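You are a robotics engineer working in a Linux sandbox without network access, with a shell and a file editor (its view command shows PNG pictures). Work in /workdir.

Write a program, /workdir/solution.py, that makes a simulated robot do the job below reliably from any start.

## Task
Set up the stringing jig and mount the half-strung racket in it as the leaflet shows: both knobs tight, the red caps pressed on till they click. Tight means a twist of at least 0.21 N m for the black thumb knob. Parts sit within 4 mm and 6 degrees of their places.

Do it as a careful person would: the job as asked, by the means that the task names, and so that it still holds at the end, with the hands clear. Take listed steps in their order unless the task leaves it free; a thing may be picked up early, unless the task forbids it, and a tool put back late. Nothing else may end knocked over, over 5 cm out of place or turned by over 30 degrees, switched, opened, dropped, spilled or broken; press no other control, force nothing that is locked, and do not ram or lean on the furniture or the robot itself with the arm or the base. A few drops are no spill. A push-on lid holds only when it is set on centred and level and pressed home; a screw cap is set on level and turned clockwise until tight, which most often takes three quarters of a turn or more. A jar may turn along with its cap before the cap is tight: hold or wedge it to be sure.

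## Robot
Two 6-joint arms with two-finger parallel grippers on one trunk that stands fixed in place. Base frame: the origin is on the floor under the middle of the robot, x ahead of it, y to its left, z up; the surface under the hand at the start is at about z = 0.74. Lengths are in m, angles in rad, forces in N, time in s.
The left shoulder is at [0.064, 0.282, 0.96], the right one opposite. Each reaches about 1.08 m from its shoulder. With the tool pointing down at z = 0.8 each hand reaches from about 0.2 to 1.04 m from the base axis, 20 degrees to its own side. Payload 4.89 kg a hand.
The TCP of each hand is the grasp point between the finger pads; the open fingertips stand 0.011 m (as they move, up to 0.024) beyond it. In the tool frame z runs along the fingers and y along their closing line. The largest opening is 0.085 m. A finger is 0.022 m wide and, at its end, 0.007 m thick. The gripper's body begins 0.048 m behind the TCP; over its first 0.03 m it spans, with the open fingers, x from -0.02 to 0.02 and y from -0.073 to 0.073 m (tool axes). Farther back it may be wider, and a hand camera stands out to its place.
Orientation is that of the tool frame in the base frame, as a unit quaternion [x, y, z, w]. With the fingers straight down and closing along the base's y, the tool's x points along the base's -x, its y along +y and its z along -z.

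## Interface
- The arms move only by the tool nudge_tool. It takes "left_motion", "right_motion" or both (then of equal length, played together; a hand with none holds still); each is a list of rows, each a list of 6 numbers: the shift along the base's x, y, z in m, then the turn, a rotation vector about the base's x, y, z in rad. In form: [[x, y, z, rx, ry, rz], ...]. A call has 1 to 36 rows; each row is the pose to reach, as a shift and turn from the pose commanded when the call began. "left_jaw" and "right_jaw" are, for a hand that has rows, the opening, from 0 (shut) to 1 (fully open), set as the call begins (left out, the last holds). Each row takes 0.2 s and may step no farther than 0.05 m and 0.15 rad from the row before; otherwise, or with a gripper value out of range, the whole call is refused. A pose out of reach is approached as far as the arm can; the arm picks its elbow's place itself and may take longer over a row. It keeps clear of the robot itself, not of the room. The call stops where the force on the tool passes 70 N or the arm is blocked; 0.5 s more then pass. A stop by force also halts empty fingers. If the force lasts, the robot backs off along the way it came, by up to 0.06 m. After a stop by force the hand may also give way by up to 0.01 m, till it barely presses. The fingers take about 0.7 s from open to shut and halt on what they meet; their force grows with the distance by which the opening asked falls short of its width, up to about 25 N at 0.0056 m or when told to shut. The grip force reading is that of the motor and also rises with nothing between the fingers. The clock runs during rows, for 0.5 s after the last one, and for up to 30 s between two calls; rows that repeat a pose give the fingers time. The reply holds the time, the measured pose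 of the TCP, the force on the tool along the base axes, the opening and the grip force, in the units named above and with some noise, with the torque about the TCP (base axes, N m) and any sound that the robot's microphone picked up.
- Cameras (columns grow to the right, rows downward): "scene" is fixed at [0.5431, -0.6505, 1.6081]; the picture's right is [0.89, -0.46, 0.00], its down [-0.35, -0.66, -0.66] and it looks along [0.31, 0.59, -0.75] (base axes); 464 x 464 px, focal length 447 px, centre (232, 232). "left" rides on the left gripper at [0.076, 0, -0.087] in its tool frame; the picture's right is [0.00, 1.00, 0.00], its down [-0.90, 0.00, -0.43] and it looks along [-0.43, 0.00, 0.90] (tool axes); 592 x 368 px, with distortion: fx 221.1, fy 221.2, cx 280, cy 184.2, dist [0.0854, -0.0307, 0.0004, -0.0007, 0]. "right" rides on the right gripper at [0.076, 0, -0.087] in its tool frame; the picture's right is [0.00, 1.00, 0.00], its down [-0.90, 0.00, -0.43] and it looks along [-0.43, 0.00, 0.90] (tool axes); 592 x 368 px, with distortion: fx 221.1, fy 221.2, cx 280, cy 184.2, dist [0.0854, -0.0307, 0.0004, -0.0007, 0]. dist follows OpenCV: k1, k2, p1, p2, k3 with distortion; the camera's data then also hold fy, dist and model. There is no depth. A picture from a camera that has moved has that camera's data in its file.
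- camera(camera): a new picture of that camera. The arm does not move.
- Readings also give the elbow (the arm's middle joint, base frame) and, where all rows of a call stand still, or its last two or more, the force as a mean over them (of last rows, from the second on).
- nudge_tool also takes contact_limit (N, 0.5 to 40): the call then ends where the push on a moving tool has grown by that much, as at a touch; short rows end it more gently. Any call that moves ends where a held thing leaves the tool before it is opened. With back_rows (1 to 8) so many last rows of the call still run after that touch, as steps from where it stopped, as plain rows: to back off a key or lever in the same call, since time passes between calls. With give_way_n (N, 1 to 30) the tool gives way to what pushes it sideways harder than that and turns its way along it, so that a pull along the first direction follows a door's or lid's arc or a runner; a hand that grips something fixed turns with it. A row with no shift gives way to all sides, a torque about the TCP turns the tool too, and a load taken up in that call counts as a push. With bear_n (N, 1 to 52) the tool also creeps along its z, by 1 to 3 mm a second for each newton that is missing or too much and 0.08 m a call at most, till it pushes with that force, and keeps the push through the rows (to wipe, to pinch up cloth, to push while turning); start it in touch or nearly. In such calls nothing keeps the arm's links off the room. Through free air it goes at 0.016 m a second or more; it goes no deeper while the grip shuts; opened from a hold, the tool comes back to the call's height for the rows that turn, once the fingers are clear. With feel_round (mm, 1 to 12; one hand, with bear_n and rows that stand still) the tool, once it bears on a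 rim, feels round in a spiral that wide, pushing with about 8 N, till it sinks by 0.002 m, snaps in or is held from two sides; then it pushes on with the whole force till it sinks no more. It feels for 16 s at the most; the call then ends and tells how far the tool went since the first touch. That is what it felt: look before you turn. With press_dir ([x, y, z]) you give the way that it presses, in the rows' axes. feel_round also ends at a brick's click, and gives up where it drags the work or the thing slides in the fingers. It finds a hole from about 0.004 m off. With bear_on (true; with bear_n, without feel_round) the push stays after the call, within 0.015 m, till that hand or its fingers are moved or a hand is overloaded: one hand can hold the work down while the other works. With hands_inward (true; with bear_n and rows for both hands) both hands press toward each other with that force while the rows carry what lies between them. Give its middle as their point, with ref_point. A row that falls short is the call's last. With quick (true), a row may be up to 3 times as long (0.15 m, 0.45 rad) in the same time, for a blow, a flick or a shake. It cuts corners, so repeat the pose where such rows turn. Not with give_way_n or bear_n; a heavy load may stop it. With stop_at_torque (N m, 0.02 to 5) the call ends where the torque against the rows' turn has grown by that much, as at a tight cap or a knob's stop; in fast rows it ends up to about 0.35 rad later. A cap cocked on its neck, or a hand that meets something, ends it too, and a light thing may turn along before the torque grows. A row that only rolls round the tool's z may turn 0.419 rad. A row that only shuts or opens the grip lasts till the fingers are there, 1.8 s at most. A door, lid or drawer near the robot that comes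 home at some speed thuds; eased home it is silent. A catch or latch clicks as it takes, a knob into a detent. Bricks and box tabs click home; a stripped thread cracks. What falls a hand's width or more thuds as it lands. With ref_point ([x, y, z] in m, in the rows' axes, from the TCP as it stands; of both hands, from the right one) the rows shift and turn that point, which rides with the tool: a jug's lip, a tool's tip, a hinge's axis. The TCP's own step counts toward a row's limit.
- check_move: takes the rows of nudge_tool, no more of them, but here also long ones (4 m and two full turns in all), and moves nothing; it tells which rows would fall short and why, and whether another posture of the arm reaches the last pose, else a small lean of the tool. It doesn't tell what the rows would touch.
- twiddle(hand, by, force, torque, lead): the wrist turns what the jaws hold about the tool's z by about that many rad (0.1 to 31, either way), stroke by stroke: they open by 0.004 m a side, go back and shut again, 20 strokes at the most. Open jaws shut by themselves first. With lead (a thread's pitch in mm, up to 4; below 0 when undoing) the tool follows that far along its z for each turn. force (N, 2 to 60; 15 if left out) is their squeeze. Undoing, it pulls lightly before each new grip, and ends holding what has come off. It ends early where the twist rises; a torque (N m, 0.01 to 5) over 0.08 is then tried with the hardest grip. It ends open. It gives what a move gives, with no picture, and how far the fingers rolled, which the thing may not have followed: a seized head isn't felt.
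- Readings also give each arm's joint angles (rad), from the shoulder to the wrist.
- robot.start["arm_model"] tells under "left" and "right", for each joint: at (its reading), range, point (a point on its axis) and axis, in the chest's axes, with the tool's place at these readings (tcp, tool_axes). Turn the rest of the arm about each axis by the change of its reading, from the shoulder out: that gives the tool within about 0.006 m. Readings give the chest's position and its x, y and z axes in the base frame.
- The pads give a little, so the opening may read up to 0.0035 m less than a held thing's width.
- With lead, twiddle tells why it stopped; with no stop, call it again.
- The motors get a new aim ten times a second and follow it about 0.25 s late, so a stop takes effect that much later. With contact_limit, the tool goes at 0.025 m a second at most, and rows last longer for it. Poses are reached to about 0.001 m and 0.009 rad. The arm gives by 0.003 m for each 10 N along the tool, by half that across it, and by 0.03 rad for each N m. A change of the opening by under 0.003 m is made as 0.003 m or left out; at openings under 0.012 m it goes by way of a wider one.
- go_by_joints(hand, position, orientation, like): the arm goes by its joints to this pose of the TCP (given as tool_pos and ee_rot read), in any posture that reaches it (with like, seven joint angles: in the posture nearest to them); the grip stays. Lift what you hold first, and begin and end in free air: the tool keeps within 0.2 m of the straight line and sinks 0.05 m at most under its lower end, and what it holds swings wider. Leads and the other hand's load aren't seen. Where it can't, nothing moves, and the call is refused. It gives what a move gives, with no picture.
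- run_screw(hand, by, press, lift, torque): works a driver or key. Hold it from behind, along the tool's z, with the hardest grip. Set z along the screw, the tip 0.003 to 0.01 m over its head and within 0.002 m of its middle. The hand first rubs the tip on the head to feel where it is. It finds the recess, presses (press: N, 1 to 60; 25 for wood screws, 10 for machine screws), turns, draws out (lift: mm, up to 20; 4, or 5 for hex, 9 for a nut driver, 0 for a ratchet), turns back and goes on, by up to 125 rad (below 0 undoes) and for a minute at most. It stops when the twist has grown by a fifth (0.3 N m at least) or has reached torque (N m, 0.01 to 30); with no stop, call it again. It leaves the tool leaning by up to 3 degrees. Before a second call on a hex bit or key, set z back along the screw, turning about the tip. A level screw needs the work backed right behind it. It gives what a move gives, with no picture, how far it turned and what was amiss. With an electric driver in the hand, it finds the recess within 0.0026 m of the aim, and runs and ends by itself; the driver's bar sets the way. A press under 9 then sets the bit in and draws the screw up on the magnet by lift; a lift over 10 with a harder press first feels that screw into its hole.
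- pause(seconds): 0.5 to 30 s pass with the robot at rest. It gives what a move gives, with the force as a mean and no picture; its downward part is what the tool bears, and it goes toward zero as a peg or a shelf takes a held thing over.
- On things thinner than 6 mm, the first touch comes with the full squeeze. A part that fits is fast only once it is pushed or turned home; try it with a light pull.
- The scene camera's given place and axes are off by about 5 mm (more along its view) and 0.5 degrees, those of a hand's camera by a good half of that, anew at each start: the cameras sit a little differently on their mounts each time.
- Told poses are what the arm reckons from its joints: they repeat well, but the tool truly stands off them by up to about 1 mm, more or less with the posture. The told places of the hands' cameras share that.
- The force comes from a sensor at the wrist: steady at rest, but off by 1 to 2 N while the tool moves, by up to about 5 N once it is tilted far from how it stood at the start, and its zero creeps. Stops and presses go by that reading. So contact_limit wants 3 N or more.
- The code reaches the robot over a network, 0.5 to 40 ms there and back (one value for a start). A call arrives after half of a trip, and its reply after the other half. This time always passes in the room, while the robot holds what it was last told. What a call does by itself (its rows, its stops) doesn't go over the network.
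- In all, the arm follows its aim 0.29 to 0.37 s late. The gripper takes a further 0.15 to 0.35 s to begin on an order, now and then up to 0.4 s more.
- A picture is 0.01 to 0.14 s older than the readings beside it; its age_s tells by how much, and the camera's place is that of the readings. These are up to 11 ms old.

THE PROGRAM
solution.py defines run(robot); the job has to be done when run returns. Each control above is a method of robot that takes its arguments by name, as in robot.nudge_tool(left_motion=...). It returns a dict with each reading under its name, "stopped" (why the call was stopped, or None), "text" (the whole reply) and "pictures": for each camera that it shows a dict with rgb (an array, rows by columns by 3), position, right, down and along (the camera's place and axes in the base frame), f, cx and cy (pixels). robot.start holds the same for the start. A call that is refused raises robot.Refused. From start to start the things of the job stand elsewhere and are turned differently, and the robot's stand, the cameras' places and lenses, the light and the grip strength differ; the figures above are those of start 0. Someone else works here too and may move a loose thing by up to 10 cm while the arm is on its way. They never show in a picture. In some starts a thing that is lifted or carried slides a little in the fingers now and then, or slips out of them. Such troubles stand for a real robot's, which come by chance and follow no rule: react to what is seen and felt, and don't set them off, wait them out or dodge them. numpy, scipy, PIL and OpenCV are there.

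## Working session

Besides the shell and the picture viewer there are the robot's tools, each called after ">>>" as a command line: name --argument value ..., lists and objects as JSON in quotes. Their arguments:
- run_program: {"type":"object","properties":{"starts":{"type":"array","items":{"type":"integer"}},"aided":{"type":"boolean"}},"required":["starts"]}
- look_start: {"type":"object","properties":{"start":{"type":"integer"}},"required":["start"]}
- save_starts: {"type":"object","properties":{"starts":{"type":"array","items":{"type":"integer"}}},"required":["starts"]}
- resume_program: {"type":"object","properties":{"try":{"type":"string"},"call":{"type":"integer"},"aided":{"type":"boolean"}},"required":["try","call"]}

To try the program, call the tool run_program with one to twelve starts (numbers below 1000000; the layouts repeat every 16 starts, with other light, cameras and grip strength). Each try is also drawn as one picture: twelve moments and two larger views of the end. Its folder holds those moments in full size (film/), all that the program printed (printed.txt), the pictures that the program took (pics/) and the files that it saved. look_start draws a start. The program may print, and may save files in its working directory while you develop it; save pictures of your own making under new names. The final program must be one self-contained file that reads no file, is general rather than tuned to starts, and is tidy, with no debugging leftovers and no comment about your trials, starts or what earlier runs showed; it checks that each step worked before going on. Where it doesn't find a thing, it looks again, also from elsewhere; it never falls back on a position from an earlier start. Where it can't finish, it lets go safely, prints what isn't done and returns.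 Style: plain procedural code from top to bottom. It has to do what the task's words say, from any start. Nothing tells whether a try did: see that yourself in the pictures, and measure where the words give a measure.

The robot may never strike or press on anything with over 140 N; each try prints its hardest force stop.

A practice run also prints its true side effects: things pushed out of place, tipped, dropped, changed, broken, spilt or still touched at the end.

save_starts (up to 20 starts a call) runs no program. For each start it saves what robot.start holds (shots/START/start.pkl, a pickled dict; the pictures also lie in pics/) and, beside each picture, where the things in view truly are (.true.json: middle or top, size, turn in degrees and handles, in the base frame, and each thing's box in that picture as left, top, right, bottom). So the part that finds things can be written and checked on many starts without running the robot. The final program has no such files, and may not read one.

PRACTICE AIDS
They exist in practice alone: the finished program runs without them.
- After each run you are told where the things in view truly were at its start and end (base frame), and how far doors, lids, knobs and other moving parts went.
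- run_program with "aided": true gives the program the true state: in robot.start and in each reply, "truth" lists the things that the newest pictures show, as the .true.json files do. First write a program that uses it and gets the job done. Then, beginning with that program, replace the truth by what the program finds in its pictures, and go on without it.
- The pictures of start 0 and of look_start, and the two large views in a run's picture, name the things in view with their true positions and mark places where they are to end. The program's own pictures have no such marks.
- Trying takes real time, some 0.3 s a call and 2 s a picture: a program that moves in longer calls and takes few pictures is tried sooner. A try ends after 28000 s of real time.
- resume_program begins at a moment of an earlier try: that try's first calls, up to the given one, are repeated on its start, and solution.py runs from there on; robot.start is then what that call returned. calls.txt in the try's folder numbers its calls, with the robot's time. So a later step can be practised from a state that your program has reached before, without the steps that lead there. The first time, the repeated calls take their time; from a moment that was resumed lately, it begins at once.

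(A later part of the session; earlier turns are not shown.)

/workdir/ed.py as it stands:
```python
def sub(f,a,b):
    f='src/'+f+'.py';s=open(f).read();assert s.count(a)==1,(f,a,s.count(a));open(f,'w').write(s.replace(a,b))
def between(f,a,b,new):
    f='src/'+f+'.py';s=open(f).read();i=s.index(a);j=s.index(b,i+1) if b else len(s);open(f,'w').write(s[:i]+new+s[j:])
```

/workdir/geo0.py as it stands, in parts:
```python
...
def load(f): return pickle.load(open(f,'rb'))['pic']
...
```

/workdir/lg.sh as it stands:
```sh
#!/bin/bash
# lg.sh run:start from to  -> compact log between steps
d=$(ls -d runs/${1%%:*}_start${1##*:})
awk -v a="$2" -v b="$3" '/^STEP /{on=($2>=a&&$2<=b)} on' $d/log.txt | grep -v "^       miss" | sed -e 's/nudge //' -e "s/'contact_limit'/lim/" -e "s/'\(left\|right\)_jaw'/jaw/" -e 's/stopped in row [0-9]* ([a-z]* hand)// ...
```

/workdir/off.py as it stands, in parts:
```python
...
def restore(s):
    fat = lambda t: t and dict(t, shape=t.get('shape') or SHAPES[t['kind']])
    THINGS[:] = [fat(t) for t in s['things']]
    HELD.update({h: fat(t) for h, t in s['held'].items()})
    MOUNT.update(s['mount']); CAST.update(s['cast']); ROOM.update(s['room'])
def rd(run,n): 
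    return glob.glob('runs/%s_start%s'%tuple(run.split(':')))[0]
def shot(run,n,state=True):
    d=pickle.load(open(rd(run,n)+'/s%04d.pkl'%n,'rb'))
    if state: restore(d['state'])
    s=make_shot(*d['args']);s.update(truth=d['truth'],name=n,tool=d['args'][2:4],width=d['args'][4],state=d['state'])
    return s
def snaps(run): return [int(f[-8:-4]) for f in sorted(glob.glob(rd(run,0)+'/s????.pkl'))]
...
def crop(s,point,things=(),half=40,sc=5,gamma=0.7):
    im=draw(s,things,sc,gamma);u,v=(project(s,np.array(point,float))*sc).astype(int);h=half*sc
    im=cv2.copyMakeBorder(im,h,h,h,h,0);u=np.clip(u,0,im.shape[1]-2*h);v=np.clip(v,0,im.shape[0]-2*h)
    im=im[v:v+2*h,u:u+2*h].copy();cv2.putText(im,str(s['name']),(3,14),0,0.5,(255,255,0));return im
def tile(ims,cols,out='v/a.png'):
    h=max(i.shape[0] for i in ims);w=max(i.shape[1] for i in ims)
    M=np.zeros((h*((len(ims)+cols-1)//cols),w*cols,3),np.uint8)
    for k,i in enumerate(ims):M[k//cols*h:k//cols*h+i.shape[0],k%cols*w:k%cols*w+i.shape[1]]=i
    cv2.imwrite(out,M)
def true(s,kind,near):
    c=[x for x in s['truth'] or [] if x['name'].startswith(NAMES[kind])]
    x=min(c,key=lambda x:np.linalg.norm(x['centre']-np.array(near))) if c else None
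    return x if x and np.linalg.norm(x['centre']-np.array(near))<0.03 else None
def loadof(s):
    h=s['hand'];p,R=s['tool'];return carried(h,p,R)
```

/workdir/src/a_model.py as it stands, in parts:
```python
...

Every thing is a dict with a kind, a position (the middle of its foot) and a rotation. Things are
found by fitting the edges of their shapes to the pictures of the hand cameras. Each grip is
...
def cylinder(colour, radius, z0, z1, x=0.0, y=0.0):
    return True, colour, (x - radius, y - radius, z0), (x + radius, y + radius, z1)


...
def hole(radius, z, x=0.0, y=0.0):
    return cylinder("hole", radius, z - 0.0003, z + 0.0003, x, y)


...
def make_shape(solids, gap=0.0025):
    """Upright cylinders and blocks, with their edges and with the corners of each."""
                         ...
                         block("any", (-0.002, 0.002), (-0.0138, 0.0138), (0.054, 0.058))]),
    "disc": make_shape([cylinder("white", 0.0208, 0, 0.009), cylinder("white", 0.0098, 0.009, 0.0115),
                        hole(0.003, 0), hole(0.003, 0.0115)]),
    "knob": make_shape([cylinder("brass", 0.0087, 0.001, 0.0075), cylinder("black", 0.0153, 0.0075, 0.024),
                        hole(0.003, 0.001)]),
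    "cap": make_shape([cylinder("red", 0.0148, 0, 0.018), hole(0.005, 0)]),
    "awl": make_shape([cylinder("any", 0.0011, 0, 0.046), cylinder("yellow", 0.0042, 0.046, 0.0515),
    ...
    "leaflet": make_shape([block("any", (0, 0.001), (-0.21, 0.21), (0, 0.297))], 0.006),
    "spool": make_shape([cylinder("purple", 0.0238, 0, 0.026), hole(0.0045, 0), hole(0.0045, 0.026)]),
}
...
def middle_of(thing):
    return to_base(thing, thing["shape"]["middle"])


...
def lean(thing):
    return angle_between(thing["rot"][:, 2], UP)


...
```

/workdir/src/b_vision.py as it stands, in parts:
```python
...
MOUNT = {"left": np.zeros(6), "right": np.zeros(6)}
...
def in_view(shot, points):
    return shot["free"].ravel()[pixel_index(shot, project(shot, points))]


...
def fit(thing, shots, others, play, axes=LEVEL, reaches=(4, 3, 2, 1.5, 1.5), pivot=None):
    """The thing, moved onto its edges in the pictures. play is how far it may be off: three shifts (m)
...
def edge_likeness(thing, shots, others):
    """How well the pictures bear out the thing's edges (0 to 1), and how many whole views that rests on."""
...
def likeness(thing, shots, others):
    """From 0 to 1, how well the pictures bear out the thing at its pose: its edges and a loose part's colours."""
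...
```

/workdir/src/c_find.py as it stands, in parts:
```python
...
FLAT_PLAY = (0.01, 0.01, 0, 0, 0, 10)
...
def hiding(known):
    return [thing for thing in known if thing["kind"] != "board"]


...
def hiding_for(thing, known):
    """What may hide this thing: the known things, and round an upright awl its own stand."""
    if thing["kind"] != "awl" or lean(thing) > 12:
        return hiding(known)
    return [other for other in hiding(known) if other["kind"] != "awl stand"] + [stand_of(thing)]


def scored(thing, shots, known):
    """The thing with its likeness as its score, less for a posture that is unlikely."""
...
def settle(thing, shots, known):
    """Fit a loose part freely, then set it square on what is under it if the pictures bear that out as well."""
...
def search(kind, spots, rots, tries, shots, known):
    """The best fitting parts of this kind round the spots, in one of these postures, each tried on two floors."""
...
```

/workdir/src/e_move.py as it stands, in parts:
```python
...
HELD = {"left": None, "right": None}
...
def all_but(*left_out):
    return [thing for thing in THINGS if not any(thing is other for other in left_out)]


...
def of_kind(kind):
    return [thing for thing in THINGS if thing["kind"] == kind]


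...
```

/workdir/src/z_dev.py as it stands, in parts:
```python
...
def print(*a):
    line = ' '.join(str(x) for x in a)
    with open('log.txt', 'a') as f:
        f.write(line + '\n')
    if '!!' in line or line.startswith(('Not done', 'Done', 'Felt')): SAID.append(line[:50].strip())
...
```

```bash
cd /workdir && ./lg.sh 012:38 12 13 150 | head -150
```

```text
STEP 12 ('knob', 0.0, -.111, .0925) after call 308, 1584s (moves 1076, cam 156)
PICK knob at [.8756 .3761 .7596] lean 0 by left tilt 0 cost 1.5 to [.672 .162 .7393]
 #309 t687 l n20 {jaw: .471} -> [.8765 .3759 .8987] w.0396 F[-0.5 -0.1 0.5] 
 #310 snap left
 shown knob 0.86 views 1.0 lean 0.0 no truth near
 shown knob 0.91 views 0.4 lean 0.0 err [ 0.4 -0.8 -0.3] tilt 0.0/0
 #311 t689 l n5 -> [.8753 .3762 .8096] w.0396 F[-0.4 0. 0.7] 
 #312 snap left
 shown knob 0.64 views 1.0 lean 0.0 no truth near
 shown knob 0.92 views 0.3 lean 0.0 err [ 0.4 -0.8 -0.3] tilt 0.0/0
 #313 t691 l n3 -> [.8753 .3761 .8099] w.0396 F[-0.6 0. 0.8] 
 #314 t693 l n8 {lim: 5} -> [.8757 .3761 .781 ] w.0396 F[-0.5 -0.3 0.5] 
 #315 t695 l n4 {jaw: 0.0} -> [.8757 .3761 .7811] w.0320 F[-0.3 -0.4 0.4] 
 picked score 0.63 no truth near
 #316 t697 l n8 -> [.8761 .3766 .9002] w.0320 F[-0.5 -0.6 0.1] 
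 #317 t698 l n11 -> [.818 .3171 .9007] w.0000 F[-0.6 0. 0.2] : the held thing left the tool
 | heard: thud
 #318 t700 l n4 {jaw: .471} -> [.8179 .3167 .901 ] w.0399 F[-0.6 0.1 0.6] 
!! HUNT knob [.818 .3171 .9007]
 #319 t703 l n8 {jaw: 1.0} -> [.7585 .2571 .9195] w.0851 F[-0.2 0.2 0.4] 
 #320 snap left
 #321 t707 l n15 {jaw: 1.0} -> [.8675 .2572 .9203] w.0851 F[-0.6 -0.3 0.6] 
 #322 snap left
 #323 t711 l n16 {jaw: 1.0} -> [.8678 .3772 .9203] w.0851 F[-0.3 -0.4 0.3] 
 #324 snap left
 #325 t714 l n14 {jaw: 1.0} -> [.7586 .3765 .9198] w.0851 F[-0.4 -0.3 0.1] 
 #326 snap left
 after hunt {}
 !! NOT PLACED knob no truth near
PICK knob at [.9534 .4162 .7597] lean 0 by left tilt 8 cost 1.6 to [.672 .162 .7393]
 #327 t727 l n8 {jaw: .471} -> [.952 .4161 .9034] w.0403 F[-0.6 -0.4 0. ] 
 #328 snap left
 shown knob 0.84 views 1.0 lean 0.0 err [ 0.4 -1. -0.3] tilt 0.0/0
 shown knob 0.62 views 0.8 lean 90.0 no truth near
 #329 t729 l n6 -> [.9529 .4163 .8109] w.0403 F[-0.5 -0.3 0.1] 
 #330 snap left
 shown knob 0.66 views 1.0 lean 0.0 err [ 0.4 -0.9 -0.3] tilt 0.0/0
 shown knob 0.59 views 0.5 lean 90.0 no truth near
 #331 t731 l n3 -> [.9529 .4162 .8108] w.0403 F[-0.4 -0.9 -0.1] 
 #332 t733 l n8 {lim: 5} -> [.9529 .4163 .7812] w.0403 F[ 0. -0.4 -0.1] 
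 #333 t735 l n4 {jaw: 0.0} -> [.9529 .4163 .7813] w.0320 F[-0.1 -0.7 0.2] 
 picked score 0.61 err [ 0.4 -0.9 -0.3] tilt 0.0/0
 #334 t737 l n8 -> [.9527 .416 .9031] w.0320 F[-0.5 -0.9 -0.3] 
 #335 t740 l n13 -> [.6718 .1617 .9033] w.0320 F[-0.4 -0.2 0. ] 
 #336 snap left
 load moved [-0. -0. -0.2] mm [ 0.1 -0.1 -0. ] deg like 0.68 err [ 0.3 -0.4 -0.2] tilt 0.1/0
 #337 t744 l n10 -> [.6717 .1624 .7815] w.0320 F[-0.5 -0.3 -0.1] 
 #338 snap left
 load moved [-0. -0. -0.1] mm [ 0. -0.1 -0. ] deg like 0.71 err [0.1 0.3 0.1] tilt 0.2/0
 #339 t746 l n4 -> [.6717 .1624 .7815] w.0320 F[-0.7 -0.6 -0.5] 
 #340 t748 l n9 {lim: 3} -> [.6716 .1623 .7733] w.0320 F[-0.4 -0.7 0.3] : TOUCH
 #341 t750 l n4 {jaw: .471} -> [.6716 .1623 .7733] w.0399 F[-0.5 -0.9 -0.2] 
 #342 t752 l n9 -> [.6713 .1622 .9036] w.0399 F[-0.7 -0.3 -0.6] 
 #343 snap left
 shown knob 0.78 views 1.0 lean 0.0 err [ 0.4 -0.4 -0.3] tilt 0.0/0
 placed err [ 0.4 -0.4 -0.3] tilt 0.0/0
PICK knob at [.6724 .1616 .7517] lean 0 by right tilt 0 cost 0.2 to ('knob', 0.0, -.111, .0925)
 #344 t759 l n11 -> [0.42 .3594 1.0595] w.0399 F[-0.5 -0.4 0.2] 
 #345 t763 r n16 {jaw: .471} -> [.6724 .1619 .8982] w.0399 F[-0.3 -0.6 -0.4] 
 #346 snap right
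 shown knob 0.84 views 1.0 lean 0.0 err [ 0.2 -0. -0.3] tilt 0.0/0
 shown awl 0.38 views 0.8 lean 90.0 err [-0.3 -0.5 0.2] tilt 90.0/90
 #347 t765 r n6 -> [.6722 .1619 .8021] w.0399 F[ 0.4 -0.3 -0.1] 
 #348 snap right
 shown knob 0.42 views 1.0 lean 0.0 err [-2.1 -0.5 7.6] tilt 0.0/0
 #349 t767 r n3 -> [0.67 .1614 0.81 ] w.0399 F[-0.1 -0.1 -0.8] 
 #350 t769 r n8 {lim: 5} -> [.6698 .1615 .7801] w.0399 F[ 0. -0.1 0. ] 
 #351 t771 r n4 {jaw: 0.0} -> [.6698 .1614 .7804] w.0320 F[ 0.2 -0.4 0.7] 
 picked score 0.44 err [-2.1 -0.5 7.6] tilt 0.0/0
 #352 t772 r n8 -> [.6695 .1615 .8642] w.0000 F[ 0. 0. -0.7] : the held thing left the tool
 #353 t774 r n4 {jaw: .471} -> [.6695 .1615 .8639] w.0399 F[ 0.3 -0.1 -0.7] 
 #354 t776 r n4 -> [.6697 .1613 .8988] w.0399 F[ 0. -0.1 -1.2] 
!! HUNT knob [.6695 .1615 .8642]
 #355 t780 r n16 -> [ .4195 -.3596 1.0592] w.0399 F[ 0. 0.1 -0.8] 
 #356 t783 l n10 {jaw: 1.0} -> [.6091 .1015 .9201] w.0851 F[-0.5 -0.1 0.5] 
 #357 snap left
 #358 t786 l n14 {jaw: 1.0} -> [.7198 .1015 .9198] w.0851 F[-0.8 -0.4 0.7] 
 #359 snap left
 #360 t791 l n16 {jaw: 1.0} -> [.7193 .2218 .9201] w.0851 F[-0.4 -0.3 0.5] 
 #361 snap left
 #362 t795 l n15 {jaw: 1.0} -> [.6096 .2213 0.92 ] w.0851 F[-0.4 -0.1 0.3] 
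 #363 snap left
 after hunt {}
 !! NOT PLACED knob no truth near
PICK knob at [.6641 .1725 .7537] lean 29 by right tilt 0 cost 0.4 to ('knob', 0.0, -.111, .0925)
 #364 t822 l n11 -> [.4196 .3602 1.0598] w.0851 F[-0.4 -0.4 0.1] 
 #365 t826 r n16 {jaw: 1.0} -> [.6637 .1717 .9134] w.0851 F[ 0.2 0.1 -0.3] 
 #366 snap right
 #367 t830 r n17 {jaw: .471} -> [.6615 .1633 .9141] w.0403 F[ 0.1 0.5 -0.3] 
 #368 snap right
 shown knob 0.61 views 1.0 lean 30.2 err [-0.3 3.4 -2.6] tilt 30.2/42
 shown awl 0.46 views 1.0 lean 90.0 err [-0.3 -0.5 0.2] tilt 90.0/90
 #369 t832 r n6 -> [.6659 .161 .8047] w.0403 F[ 0.3 0.6 -0.1] 
 #370 snap right
 shown knob 0.30 views 1.0 lean 32.1 err [-0.3 3.8 -3.4] tilt 32.1/42
!! HUNT knob [.6647 .1724 .7514]
 #371 t835 r n7 -> [.6687 .1606 .9136] w.0403 F[ 0.1 0.4 -1.1] 
 #372 t839 r n16 -> [ .4197 -.3599 1.0598] w.0403 F[ 0.2 0.2 -0.1] 
 #373 t841 l n10 {jaw: 1.0} -> [.6045 .1123 .9199] w.0851 F[-0.9 0. 0.6] 
 #374 snap left
 #375 t845 l n14 {jaw: 1.0} -> [.7152 .1125 .9205] w.0851 F[-0.5 -0.1 0.5] 
 #376 snap left
 #377 t849 l n16 {jaw: 1.0} -> [.714 .2323 0.92 ] w.0851 F[-0.5 -0.3 0.5] 
 #378 snap left
 #379 t853 l n15 {jaw: 1.0} -> [.6053 .2325 .9198] w.0851 F[-0.4 0.3 0.3] 
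 #380 snap left
 after hunt {}
 !! NOT PICKED knob score 0.30 err [-0.3 3.4 -2.6] tilt 30.2/42
PICK knob at [.6653 .1691 .7543] lean 43 by right tilt 0 cost 0.6 to ('knob', 0.0, -.111, .0925)
 #381 t880 l n11 -> [.4195 .3598 1.06 ] w.0851 F[-0.6 -0.1 0.2] 
 #382 t884 r n16 {jaw: 1.0} -> [.6655 .1692 .9129] w.0848 F[ 0. -0.6 -0.5] 
 #383 snap right
 #384 t888 r n17 {jaw: .471} -> [.6555 .1791 .9178] w.0396 F[ 0.8 -0.5 1.2] 
 #385 snap right
 shown knob 0.83 views 1.0 lean 43.6 err [-0.4 0.1 1.6] tilt 43.6/42
 #386 t890 r n6 -> [.6569 .1806 .8101] w.0396 F[ 0.8 -0.3 2.1] 
 #387 snap right
 shown knob 0.62 views 1.0 lean 45.2 err [-0.7 0.4 0.7] tilt 45.2/42
 #388 t892 r n3 -> [.6563 .1814 .8102] w.0396 F[ 0.8 -0.4 1.9] 
 #389 t894 r n11 {lim: 5} -> [.6547 0.18 .7689] w.0396 F[ 0.9 -0.6 1.8] 
 #390 t896 r n4 {jaw: 0.0} -> [.6547 0.18 .769 ] w.0317 F[ 0.6 -0.4 1.8] 
 picked score 0.39 err [-0.7 0.4 0.7] tilt 45.2/42
 #391 t899 r n9 -> [.654 .1805 .9175] w.0317 F[ 0.6 -0.3 0.8] 
 #392 t904 r n23 -> [ .8222 -.0301 .9031] w.0317 F[ 0.1 -0.3 -0.3] 
 #393 t906 r n5 -> [ .8586 -.0767 .8998] w.0317 F[ 0.2 0. -0.6] 
 #394 snap right
 load moved [ 0. 0. -0.] mm [ 0. -0.1 -0. ] deg like 0.55 err [1.6 0.2 0.6] tilt 0.5/2
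 jig moved [-1.3 0.6] mm at [.8568 .0359 0.74 ] yaw 0.34
 #395 t908 r n4 -> [ .8566 -.0748 .8846] w.0317 F[ 0.5 -0.2 -0.4] 
 #396 snap right
 load moved [ 0. 0.1 -0.5] mm [ 0. -0.2 0. ] deg like 0.55 err [0.6 0.5 1.9] tilt 0.5/2
 jig moved [0.1 0.3] mm at [.8569 .0363 0.74 ] yaw 0.36
 #397 t911 r n4 -> [ .8577 -.0752 .8839] w.0317 F[ 0.3 0. -0.6] 
 #398 t913 r n10 {lim: 4} -> [ .8584 -.0755 .8721] w.0317 F[ 1.2 -0.5 0.1] : TOUCH
 left to go 7.6 
 #399 t981 twidd r n0 {'by': 20, 'force': 20, 'torque': 0.3, 'lead': 1.0} -> [ .858 -.0755 .8701] w.0472 F[ 0.3 -0.3 -0.3] 
 | fingers rolled: 18.326 / strokes: 7
 #400 t1046 twidd r n0 {'by': 20, 'force': 20, 'torque': 0.3, 'lead': 1.0} -> [ .857 -.0748 .8684] w.0472 F[ 0. 0. -0.8] 
 | fingers rolled: 15.708 / strokes: 6
 #401 t1082 twidd r n0 {'by': 20, 'force': 20, 'torque': 0.3, 'lead': 1.0} -> [ .8572 -.0762 .8685] w.0475 F[ 0.1 0.2 -1. ] the twist at the wrist ros
 | fingers rolled: 3.997 / strokes: 4 / stopped: the twist at the wrist rose to the torque asked for
 #402 t1084 r n4 {jaw: .606} -> [ .8572 -.0762 .8685] w.0515 F[ 0. 0. -0.9] 
 #403 t1085 r n4 -> [ .8571 -.0761 .8988] w.0515 F[-0.2 0.2 -1.5] 
 #404 snap right
 shown knob 0.66 views 1.0 lean 0.2 err [0.1 0.5 0.3] tilt 0.2/0
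 placed err [-0.4 0.3 -0.1] tilt 0.0/0
STEP 13 ('knob', 0.0, .111, .0925) after call 404, 2497s (moves 1860, cam 203)
PICK cap at [.8592 .4421 .7571] lean 0 by left tilt 0 cost 5.9 to [0.63 .192 .7403]
 #405 t1109 r n15 -> [ .4199 -.3598 1.0598] w.0515 F[-0.1 0.2 -1.3] 
 #406 t1112 l n13 {jaw: .447} -> [.8592 .4424 .8972] w.0383 F[-0.5 0.1 0.4] 
```

```bash
cd /workdir && cat > t10.py <<'E'
from off import *
r='012:38'
a=shot(r,346);b=shot(r,348)
k=min(of_kind('knob'),key=lambda t:np.linalg.norm(t['pos']-[.672,.162,.74]))
print(k['pos'],k.get('square'))
known=all_but(k)
seen=settle(k,[a,b],known); same=scored(fit(k,[a,b],hiding_for(k,known),FLAT_PLAY),[a,b],known)
for t in (k,seen,same): print(t['pos'],lean(t),t['square'],scored(t,[a,b],known)['score'],[edge_likeness(t,[s],hiding(known)) for s in (a,b)],[likeness(t,[s],hiding(known)) for s in (a,b)])
tile([crop(s,middle_of(k),[t],60,4) for s in (a,b) for t in (k,seen,same)],3)
E
python t10.py
```

```text
[0.6722 0.162  0.7393] True
[0.6722 0.162  0.7393] 0.0 True 0.34037755410901044 [(np.float64(0.8370647613226648), 1.0), (np.float64(0.2454064032047704), 1.0)] [np.float64(0.5146258428504784), np.float64(0.1299595313877739)]
[0.6699 0.1615 0.7473] 0.0 True 0.4369653831271368 [(np.float64(0.8367683473963146), 1.0), (np.float64(0.4165040844293148), 1.0)] [np.float64(0.5273022359656644), np.float64(0.2408802813089675)]
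[0.672  0.1625 0.7393] 0.0 True 0.3420446693961215 [(np.float64(0.8426316451913642), 1.0), (np.float64(0.2508149572358067), 1.0)] [np.float64(0.5129538703173685), np.float64(0.13245653050040665)]
```

View /workdir/v/a.png

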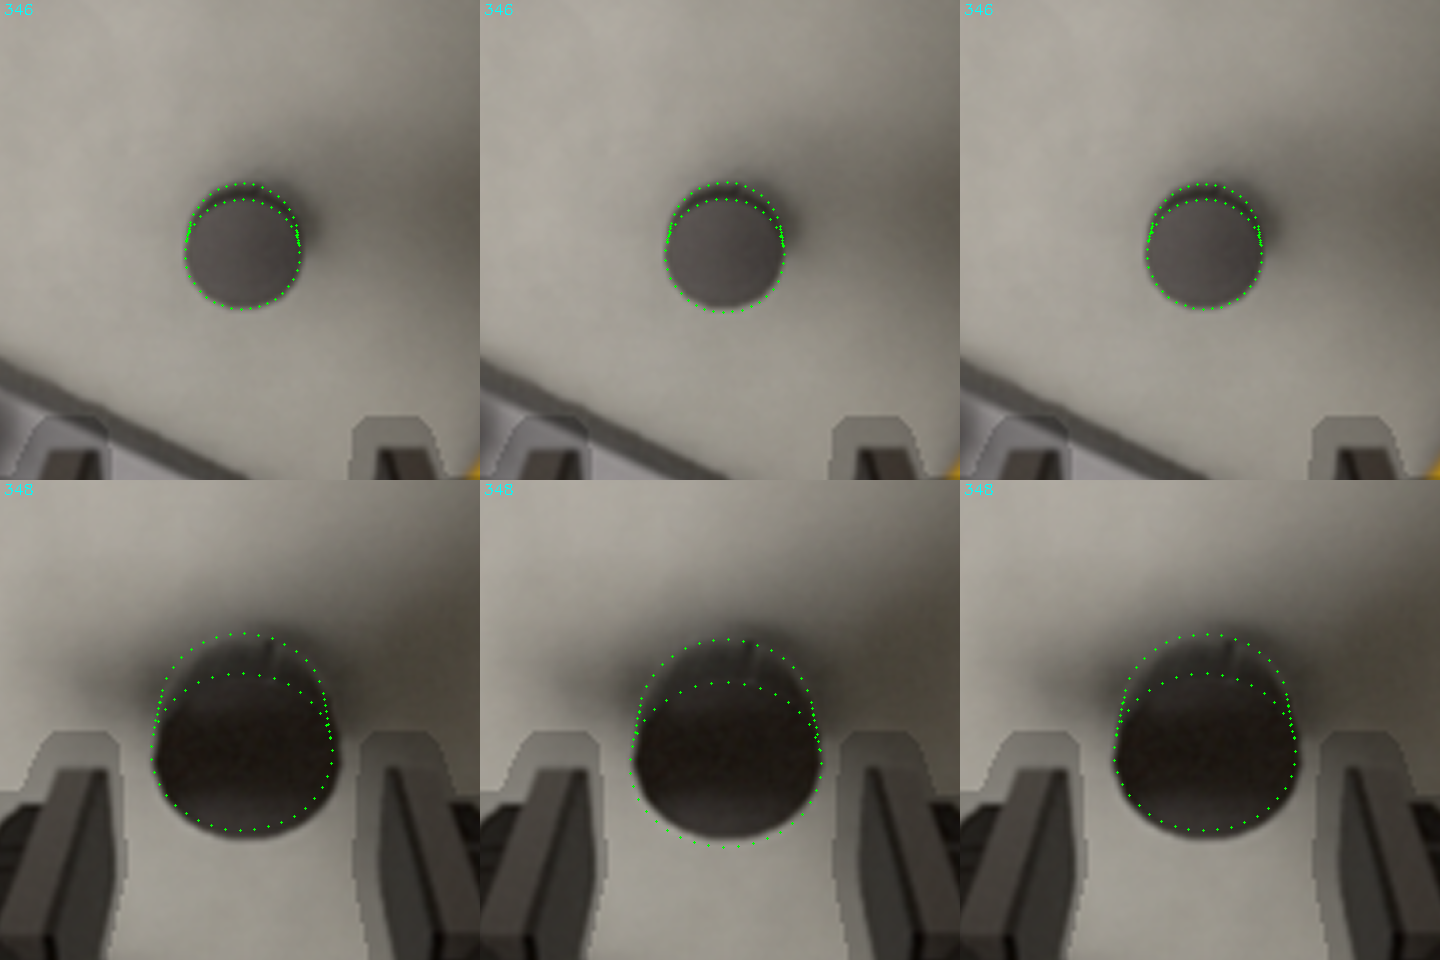

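```bash
cd /workdir && for s in 32 33 37 38 39; do echo "== $s"; grep -E "^PICK|picked|PICKED" runs/012_start$s/log.txt | paste - - | sed 's/  */ /g' | awk '{print}' | sed -e 's/ at \[[^]]*\]//' -e 's/ to [(\[].*\t/ /' -e 's/PICK //' | grep "err" | python -c "
import sys,re
for l in sys.stdin:
    e=[float(x) for x in re.search(r'err \[([^]]*)\]',l).group(1).split()]
    if max(map(abs,e))>1.3: print(l.strip()[:150])
"; done
cat > t14.py <<'E'
# tune shapes on snaps with truth
from off import *
import copy
kind=sys.argv[1]
data=[]
for r in ['012:32','012:33','012:37','012:38','012:39']:
    for n in snaps(r):
        d=pickle.load(open(rd(r,n)+'/s%04d.pkl'%n,'rb'))
        if not d['state']['things'] or len(d['state']['things'])<15: continue
        restore(d['state'])
        pic=d['args'][1]; eye=np.array(pic['position'])
        c=[t for t in of_kind(kind) if np.linalg.norm(middle_of(t)-eye)<0.25 and lean(t)<1 and (t.get('square') or 'seat' in t)]
        if not c: continue
        s=None
        for t in c:
            s=s or shot(r,n)
            t=min(of_kind(kind),key=lambda o:np.linalg.norm(o['pos']-t['pos']))
            if not in_view(s,middle_of(t)): continue
            x=true(s,kind,middle_of(t))
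            if x is not None and abs(x['centre'][2]-middle_of(t)[2])>0.002: continue
            others=hiding(all_but(t))+([loadof(s)] if HELD[s['hand']] else [])
            e,v=edge_likeness(t,[s],others)
            if v>0.7 and e>0.2: data.append((r,n,s,dict(t),[o for o in others if np.linalg.norm(middle_of(o)-middle_of(t))<0.1+o['shape']['radius']],copy.deepcopy(MOUNT),np.linalg.norm(middle_of(t)-eye)))
pickle.dump(data,open('v/tune_%s.pkl'%kind.replace(' ','_'),'wb'))
print(len(data),sum(d[-1]<0.16 for d in data))
E
time python t14.py knob
```

```text
== 32
knob lean 0 by left tilt 8 cost 1.6  picked score 0.55 err [ 1.6 -0.4 -0.3] tilt 0.0/0
== 33
racket lean 91 by right tilt 90 cost 0.3  picked score -1.00 err [ 0.9 -0.6 -1.5] tilt 91.0/1
knob lean 0 by left tilt 0 cost 0.3  picked score 0.65 err [ 1.4 -0.7 -0.4] tilt 0.0/0
== 37
racket lean 91 by right tilt 100 cost 0.3  picked score -1.00 err [-0.7 1. -2.1] tilt 91.0/1
disc lean 0 by left tilt 15 cost 0.8  picked score 0.62 err [-1.5 -0.4 0. ] tilt 0.0/0
awl lean 0 by left tilt 8 cost 0.2  picked score 0.56 err [-1.4 0.3 0. ] tilt 0.0/0
== 38
racket lean 91 by right tilt 90 cost 0.3  picked score -1.00 err [ 0.5 2.8 -1.4] tilt 91.3/1
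disc lean 0 by left tilt 22 cost 1.1  !! NOT PICKED disc score 0.54 err [16.1 37.6 0. ] tilt 0.0/0
knob lean 0 by right tilt 0 cost 0.2  picked score 0.44 err [-2.1 -0.5 7.6] tilt 0.0/0
knob lean 29 by right tilt 0 cost 0.4  !! NOT PICKED knob score 0.30 err [-0.3 3.4 -2.6] tilt 30.2/42
== 39
disc lean 0 by left tilt 22 cost 1.2  picked score 0.57 err [ 0.1 -1.4 0. ] tilt 0.0/0
119 42
real	0m10.262s
user	0m9.472s
sys	0m1.631s
```

```bash
cd /workdir && cat > t15.py <<'E'
from off import *
kind=sys.argv[1]
data=pickle.load(open('v/tune_%s.pkl'%kind.replace(' ','_'),'rb'))
near=[d for d in data if d[-1]<0.17][:30]; far=[d for d in data if d[-1]>=0.17]; far=far[::max(1,len(far)//20)]
M={'knob':(lambda p:[cylinder("brass", p[0], 0.001, p[1]), cylinder("black", p[2], p[1], p[3]),hole(0.003, 0.001)],[.0087,.0075,.0153,.024]),
'cap':(lambda p:[cylinder("red", p[0], 0, p[1]), hole(0.005, 0)],[.0148,.018]),
'disc':(lambda p:[cylinder("white", p[0], 0, p[1]), cylinder("white", p[2], p[1], p[3]),hole(p[4], 0), hole(p[4], p[3])],[.0208,.009,.0098,.0115,.003]),
'spool':(lambda p:[cylinder("purple", p[0], 0, p[1]), hole(0.0045, 0), hole(p[2], p[1])],[.0238,.026,.0045]),
}
f,p=M[kind];p=np.array(p)
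def ev(p):
    sh=make_shape(f(p));out=[]
    for grp in (near,far):
        sc=[]
        for r,n,s,t,others,mount,_ in grp:
            MOUNT.update(mount)
            t=fit(dict(t,shape=sh),[s],others,(0.002,0.002,0,0,0,1),reaches=(3,2,1.5))
            sc.append(edge_likeness(t,[s],others)[0])
        out.append(np.mean(sc))
    return np.array(out)
best=ev(p);print(p,best)
for step in (0.0005,0.0002):
  for it in range(3):
    moved=False
    for k in range(len(p)):
        for sg in (1,-1):
            q=p.copy();q[k]+=sg*step;e=ev(q)
            if e.sum()>best.sum()+0.002: p,best,moved=q,e,True;break
    print(p,best)
    if not moved: break
E
(python t15.py knob; python t14.py spool; python t15.py spool) > v/o1.txt 2>&1 &
(python t14.py cap; python t15.py cap; python t14.py disc; python t15.py disc) > v/o2.txt 2>&1; wait; cat v/o1.txt v/o2.txt
```

```text
[0.0087 0.0075 0.0153 0.024 ] [0.6797 0.7885]
[0.0087 0.007  0.0158 0.0235] [0.7649 0.7667]
[0.0082 0.007  0.0158 0.0235] [0.7649 0.7701]
[0.0082 0.007  0.0158 0.0235] [0.7649 0.7701]
[0.0082 0.007  0.0156 0.0237] [0.7747 0.8113]
[0.0082 0.007  0.0156 0.0239] [0.7786 0.8113]
[0.0082 0.007  0.0156 0.0239] [0.7786 0.8113]
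39 7
[0.0238 0.026  0.0045] [0.7382 0.8374]
[0.0233 0.026  0.0045] [0.7906 0.8104]
[0.0233 0.026  0.0045] [0.7906 0.8104]
[0.0235 0.0258 0.0043] [0.8282 0.8471]
[0.0237 0.0256 0.0043] [0.8383 0.8627]
[0.0237 0.0254 0.0043] [0.8448 0.8629]
225 34
[0.0148 0.018 ] [0.7764 0.8593]
[0.0148 0.0175] [0.8284 0.8844]
[0.0148 0.0175] [0.8284 0.8844]
[0.0148 0.0173] [0.8409 0.8867]
[0.0148 0.0173] [0.8409 0.8867]
112 11
[0.0208 0.009  0.0098 0.0115 0.003 ] [0.6346 0.6988]
[0.0208 0.0085 0.0103 0.0115 0.003 ] [0.6982 0.7152]
[0.0208 0.008  0.0103 0.0115 0.003 ] [0.7099 0.7093]
[0.0208 0.008  0.0103 0.0115 0.003 ] [0.7099 0.7093]
[0.021  0.008  0.0103 0.0115 0.003 ] [0.7157 0.7262]
[0.021  0.008  0.0103 0.0115 0.003 ] [0.7157 0.7262]
```

```bash
cd /workdir && python - <<'E'
from ed import *
sub('a_model','''cylinder("brass", 0.0087, 0.001, 0.0075), cylinder("black", 0.0153, 0.0075, 0.024)''','''cylinder("brass", 0.0085, 0.001, 0.0072), cylinder("black", 0.0156, 0.0072, 0.024)''')
sub('a_model','''cylinder("red", 0.0148, 0, 0.018)''','''cylinder("red", 0.0148, 0, 0.0174)''')
sub('a_model','''cylinder("white", 0.0208, 0, 0.009), cylinder("white", 0.0098, 0.009, 0.0115)''','''cylinder("white", 0.0209, 0, 0.0083), cylinder("white", 0.0102, 0.0083, 0.0115)''')
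sub('a_model','''cylinder("purple", 0.0238, 0, 0.026), hole(0.0045, 0), hole(0.0045, 0.026)''','''cylinder("purple", 0.0237, 0, 0.0256), hole(0.0045, 0), hole(0.0044, 0.0256)''')
E
./lg.sh 012:38 13 14 140 | grep -v "snap\|shown" | head -130
```

```text
STEP 13 ('knob', 0.0, .111, .0925) after call 404, 2497s (moves 1860, cam 203)
PICK cap at [.8592 .4421 .7571] lean 0 by left tilt 0 cost 5.9 to [0.63 .192 .7403]
 #405 t1109 r n15 -> [ .4199 -.3598 1.0598] w.0515 F[-0.1 0.2 -1.3] 
 #406 t1112 l n13 {jaw: .447} -> [.8592 .4424 .8972] w.0383 F[-0.5 0.1 0.4] 
 #408 t1115 l n5 -> [.8588 .4415 .8098] w.0383 F[-0.6 -0.4 0.5] 
 #410 t1116 l n3 -> [.8589 .4414 .8084] w.0383 F[-0.5 0.1 0.2] 
 #411 t1119 l n8 {lim: 5} -> [.8594 .442 .7787] w.0383 F[-0.5 -0.3 0.6] 
 #412 t1121 l n4 {jaw: 0.0} -> [.8594 .442 .7788] w.0300 F[-0.5 -0.1 1.3] 
 picked score 0.82 
 #413 t1123 l n8 -> [.8593 .442 .8989] w.0300 F[-0.7 0. 0. ] 
 #414 t1126 l n12 -> [.6302 .1922 .8986] w.0300 F[-0.7 0. 0.1] 
 load moved [-4.5 0. -8.3] mm [ 0. -43. 0.] deg like 0.78 
 #416 t1130 l n15 -> [.6425 .1894 .7719] w.0300 F[-2.9 0.9 17.7] 
 load moved [ 1.4 0. -1.8] mm [0. 0.3 0. ] deg like 0.82 
 #418 t1133 l n4 -> [.6404 .1894 .7686] w.0297 F[-8. 1. 28.4] 
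 #419 t1134 l n10 {lim: 3} -> [.6415 .1897 .7665] w.0297 F[-0.7 1.2 3.8] : TOUCH
 #420 t1136 l n4 {jaw: .447} -> [.6415 .1897 .7664] w.0389 F[-0.6 1.2 4.2] 
 #421 t1138 l n10 -> [.6416 .1898 .9178] w.0389 F[-0.9 1.2 4.5] 
 placed 
PICK knob at [.8553 .3962 .7633] lean 90 by left tilt 70 cost 4.8 to [0.63 .396 .7393]
 #423 t1158 l n18 {jaw: .471} -> [.7944 .3498 .9125] w.0389 F[-0.9 -0.4 -0.2] 
 #424 t1160 l n8 {jaw: .471} -> [.8463 .4024 .9111] w.0389 F[-0.8 -1.1 -1.2] 
 #426 t1162 l n6 -> [.8409 .3985 .8138] w.0389 F[-0.9 -0.7 -1.1] 
 #428 t1164 l n3 -> [.841 .3986 .814 ] w.0389 F[-0.9 -0.9 -1.3] 
 #429 t1166 l n9 {lim: 5} -> [.8452 .4024 .781 ] w.0389 F[-1.3 -0.6 -1.1] 
 #430 t1168 l n4 {jaw: 0.0} -> [.8452 .4024 .7809] w.0314 F[-0.9 -0.8 -1. ] 
 picked score 0.55 no truth near
 #431 t1171 l n9 -> [.8452 .403 .9108] w.0000 F[-1. -0.8 -1.1] : the held thing left the tool
 | heard: thud
 #432 t1173 l n4 {jaw: .471} -> [.8452 .403 .9108] w.0399 F[-1. -0.9 -1. ] 
!! HUNT knob [.8452 .403 .9108]
 #433 t1177 l n17 {jaw: 1.0} -> [.8064 .3634 .9173] w.0851 F[-0.7 -0.2 -0.6] 
 #434 t1180 l n11 {jaw: 1.0} -> [.7851 .3435 .9194] w.0851 F[-0.7 0.1 0.2] 
 #436 t1184 l n15 {jaw: 1.0} -> [.8952 .3424 0.92 ] w.0851 F[-0.5 0. 0.1] 
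 #438 t1188 l n16 {jaw: 1.0} -> [.8946 .4633 .9203] w.0851 F[-0.7 -0.3 0.1] 
 #440 t1192 l n14 {jaw: 1.0} -> [.7855 .4634 .9199] w.0851 F[-0.3 -0.5 0.6] 
 after hunt {}
 !! NOT PLACED knob no truth near
PICK knob at [.6599 .5654 .7553] lean 90 by left tilt 30 cost 2.9 to [0.63 .444 .7393]
 #442 t1213 l n19 {jaw: .471} -> [.7017 .5142 .9184] w.0399 F[ 1.1 -2.7 1.2] 
 #443 t1217 l n15 {jaw: .471} -> [.645 .549 .9178] w.0399 F[ 2.2 -4. 1.8] 
 #445 t1219 l n6 -> [.6452 .5486 .8068] w.0399 F[ 2.1 -4. 2.4] 
 #447 t1221 l n3 -> [.6453 .5486 .8068] w.0399 F[ 2.3 -3.8 2.1] 
 #448 t1224 l n11 {lim: 5} -> [.6463 .5484 .7629] w.0399 F[ 2.3 -3.7 2.1] 
 #449 t1225 l n4 {jaw: 0.0} -> [.6463 .5484 .7629] w.0317 F[ 2. -3.4 2.6] 
 picked score 0.50 no truth near
 #450 t1228 l n10 -> [.6459 .5485 .9178] w.0317 F[ 2.1 -3.5 1.2] 
 #451 t1232 l n19 -> [.6304 .4727 .9159] w.0317 F[ 0.8 -2.6 -0.3] 
 #452 t1235 l n10 -> [.6225 .4419 .9142] w.0317 F[ 0.4 -2. -0.9] 
 load moved [ 0.4 -0. 0.7] mm [ 0. -0.3 -0. ] deg like 0.74 no truth near
 #454 t1239 l n10 -> [.6231 .4404 .7816] w.0317 F[ 0.2 -1.9 -0.4] 
 load moved [0.1 0. 0.1] mm [ 0. -0.2 -0. ] deg like 0.80 no truth near
 #456 t1241 l n4 -> [.6235 .4423 .7828] w.0317 F[ 0.1 -2.4 -0.7] 
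 #457 t1243 l n9 {lim: 3} -> [.6236 .4419 .7746] w.0317 F[ 0.1 -2.2 -0.1] : TOUCH
 #458 t1245 l n4 {jaw: .471} -> [.6236 .4419 .7746] w.0409 F[ 0. -2.1 0.1] 
 #459 t1247 l n9 -> [.6226 .4419 .9132] w.0409 F[ 0.2 -2.2 -0.7] 
 placed no truth near
PICK knob at [.6301 .4444 .7517] lean 0 by left tilt 0 cost 0.1 to ('knob', 0.0, .111, .0925)
 #461 t1250 l n9 {jaw: .471} -> [.6305 .4445 .899 ] w.0409 F[-0.8 -0.2 0.5] 
 #463 t1253 l n6 -> [.6296 .4441 .8013] w.0409 F[-0.5 0.1 0.2] 
 #465 t1254 l n3 -> [.6307 .4446 .8027] w.0409 F[-0.4 -0.1 0.2] 
 #466 t1257 l n9 {lim: 5} -> [.6301 .4439 .772 ] w.0409 F[-0.3 -0.1 0.5] 
 #467 t1259 l n4 {jaw: 0.0} -> [.6301 .444 .7721] w.0320 F[ 0. -0.3 0.6] 
 picked score 0.58 no truth near
 #468 t1261 l n8 -> [.6297 .4443 .8999] w.0320 F[-0.5 -0.1 -0.2] 
 #469 t1264 l n13 -> [.8559 .147 .8995] w.0320 F[-0.5 -0.1 0.1] 
 load moved [ 0.1 0. -0.4] mm [ 0. 0.2 -0. ] deg like 0.81 no truth near
 jig moved [ 0.8 -1. ] mm at [.8577 .0353 0.74 ] yaw -0.11
 #471 t1266 l n4 -> [.8583 .1464 .885 ] w.0320 F[-0.8 -0.4 0.3] 
 load moved [ 0.1 -0. -0.1] mm [-0. 0.2 0. ] deg like 0.84 no truth near
 jig moved [ 0.3 -0.1] mm at [.858 .0352 0.74 ] yaw -0.13
 #473 t1269 l n4 -> [.8583 .1464 .885 ] w.0320 F[-0.7 -0.3 0. ] 
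 #474 t1272 l n11 {lim: 4} -> [.858 .1465 .8712] w.0317 F[-0.3 0. 0.8] : TOUCH
 left to go 6.4 
 #475 t1339 twidd l n0 {'by': 20, 'force': 20, 'torque': 0.3, 'lead': 1.0} -> [.8584 .1456 .8686] w.0475 F[-0.5 0. 0.3] 
 | fingers rolled: 18.326 / strokes: 7
 #476 t1404 twidd l n0 {'by': 20, 'force': 20, 'torque': 0.3, 'lead': 1.0} -> [.8582 .1465 .8668] w.0475 F[-0.5 -0.2 0.2] 
 | fingers rolled: 15.708 / strokes: 6
 #477 t1441 twidd l n0 {'by': 20, 'force': 20, 'torque': 0.3, 'lead': 1.0} -> [.8577 .1464 .8669] w.0472 F[-0.3 0.3 0.4] the twist at the wr
 | fingers rolled: 3.997 / strokes: 4 / stopped: the twist at the wrist rose to the torque asked for
 #478 t1443 l n4 {jaw: .602} -> [.8577 .1464 .8669] w.0512 F[-0.5 0. 0.6] 
 #479 t1444 l n4 -> [.8577 .1465 .898 ] w.0512 F[-0.2 0. -0.2] 
 placed no truth near
STEP 14 ('cap', .0921, .075, .081) after call 480, 3268s (moves 2535, cam 235)
PICK cap at [.6282 .1912 .7491] lean 0 by left tilt 15 cost 0.4 to ('cap', .0921, .075, .081)
 #481 t1448 l n8 {jaw: .447} -> [.6264 .1914 .9073] w.0383 F[-0.7 -0.9 -0.5] 
 #483 t1450 l n6 -> [.6271 .1917 .8024] w.0383 F[-0.5 -0.7 -0.4] 
 #485 t1451 l n3 -> [.6272 .1918 .8025] w.0383 F[-0.7 -0.8 -0.6] 
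 #486 t1454 l n8 {lim: 5} -> [.6266 .1909 .7732] w.0383 F[-0.5 -0.7 -0.2] 
 #487 t1456 l n4 {jaw: 0.0} -> [.6265 .1909 .7722] w.0297 F[-0.3 -0.1 -0.3] 
 picked score 0.79 
 #488 t1457 l n9 -> [.6268 .1915 .8476] w.0000 F[-0.5 -0.7 -1. ] : the held thing left the tool
 #489 t1459 l n4 {jaw: .447} -> [.6268 .1915 .8477] w.0380 F[-0.5 -0.6 -1.1] 
 #490 t1460 l n5 -> [.6264 .1915 .9074] w.0380 F[-0.4 -0.6 -1. ] 
!! HUNT cap [.6268 .1915 .8476]
 #491 t1463 l n7 {jaw: 1.0} -> [.5669 .1316 .9198] w.0851 F[0. 0.1 0.4] 
 #493 t1466 l n14 {jaw: 1.0} -> [.6768 .1315 0.92 ] w.0851 F[-0.5 -0.2 0.6] 
 #495 t1471 l n16 {jaw: 1.0} -> [.6774 .2514 .9199] w.0851 F[-0.7 0. 0.6] 
 #497 t1474 l n15 {jaw: 1.0} -> [.5665 .2515 .9201] w.0851 F[-0.6 -0.2 0.6] 
 after hunt {}
 !! NOT PLACED cap 
PICK cap at [.6305 .1883 .7491] lean 0 by left tilt 15 cost 0.4 to ('cap', .0921, .075, .081)
 #499 t1480 l n10 {jaw: .447} -> [.6288 .1887 .9074] w.0380 F[-0.5 -0.4 -0.5] 
 #501 t1482 l n6 -> [.6295 .1879 .8024] w.0380 F[-0.5 -0.6 -0.6] 
 #503 t1484 l n3 -> [.6287 .1887 .8026] w.0380 F[-0.5 -0.7 -0.8] 
 #504 t1486 l n9 {lim: 5} -> [.6287 .1886 .7719] w.0380 F[-0.3 -0.8 -0.3] 
 #505 t1488 l n4 {jaw: 0.0} -> [.6288 .1887 .7719] w.0300 F[-0.4 -0.5 -0.3] 
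 picked score 0.76 
 #506 t1490 l n9 -> [.6286 .1889 .9078] w.0300 F[-0.6 -0.5 -0.9] 
 #507 t1493 l n12 -> [.9492 .1101 .9069] w.0300 F[-0.8 -0.3 -0.6] 
 load moved [0.4 0. 1.2] mm [-0. 5.7 0. ] deg like 0.70 
 jig moved [0.1 0.1] mm at [.8581 .0353 0.74 ] yaw 0.25
 #509 t1496 l n5 -> [.9453 .1123 .8754] w.0300 F[-0.7 -0.9 -1.2] 
 load moved [-0.2 -0. -0.4] mm [ 0. -0.1 -0. ] deg like 0.64 
 jig moved [-0.3 -0.5] mm at [.8578 .0348 0.74 ] yaw 0.25
 #511 t1498 l n4 -> [.945 .1109 .8755] w.0300 F[-0.9 -1. -1.1] 
 #512 t1501 l n10 {lim: 4} -> [.9451 .1108 .8621] w.0300 F[-0.1 -0.4 -0.7] 
 #513 t1503 l n5 {lim: 6} -> [.9453 .1111 .8547] w.0300 F[-0.5 -0.5 3.8] 
 left to go 1.5 
 #514 t1504 l n5 {'bear_n': 14} -> [.9454 .111 .8538] w.0300 F[ 1.9 -0.5 12.8] 
 #515 t1506 l n5 {'bear_n': 19} -> [.9459 .1112 .8526] w.0300 F[ 1. -0.1 18.6] 
 #516 t1508 l n4 {jaw: .447} -> [.9459 .1112 .8527] w.0380 F[-0.5 -1.2 -0.3] 
 #517 t1510 l n5 -> [.9444 .1112 .8972] w.0380 F[-0.5 -0.8 -1.2] 
 placed 
```

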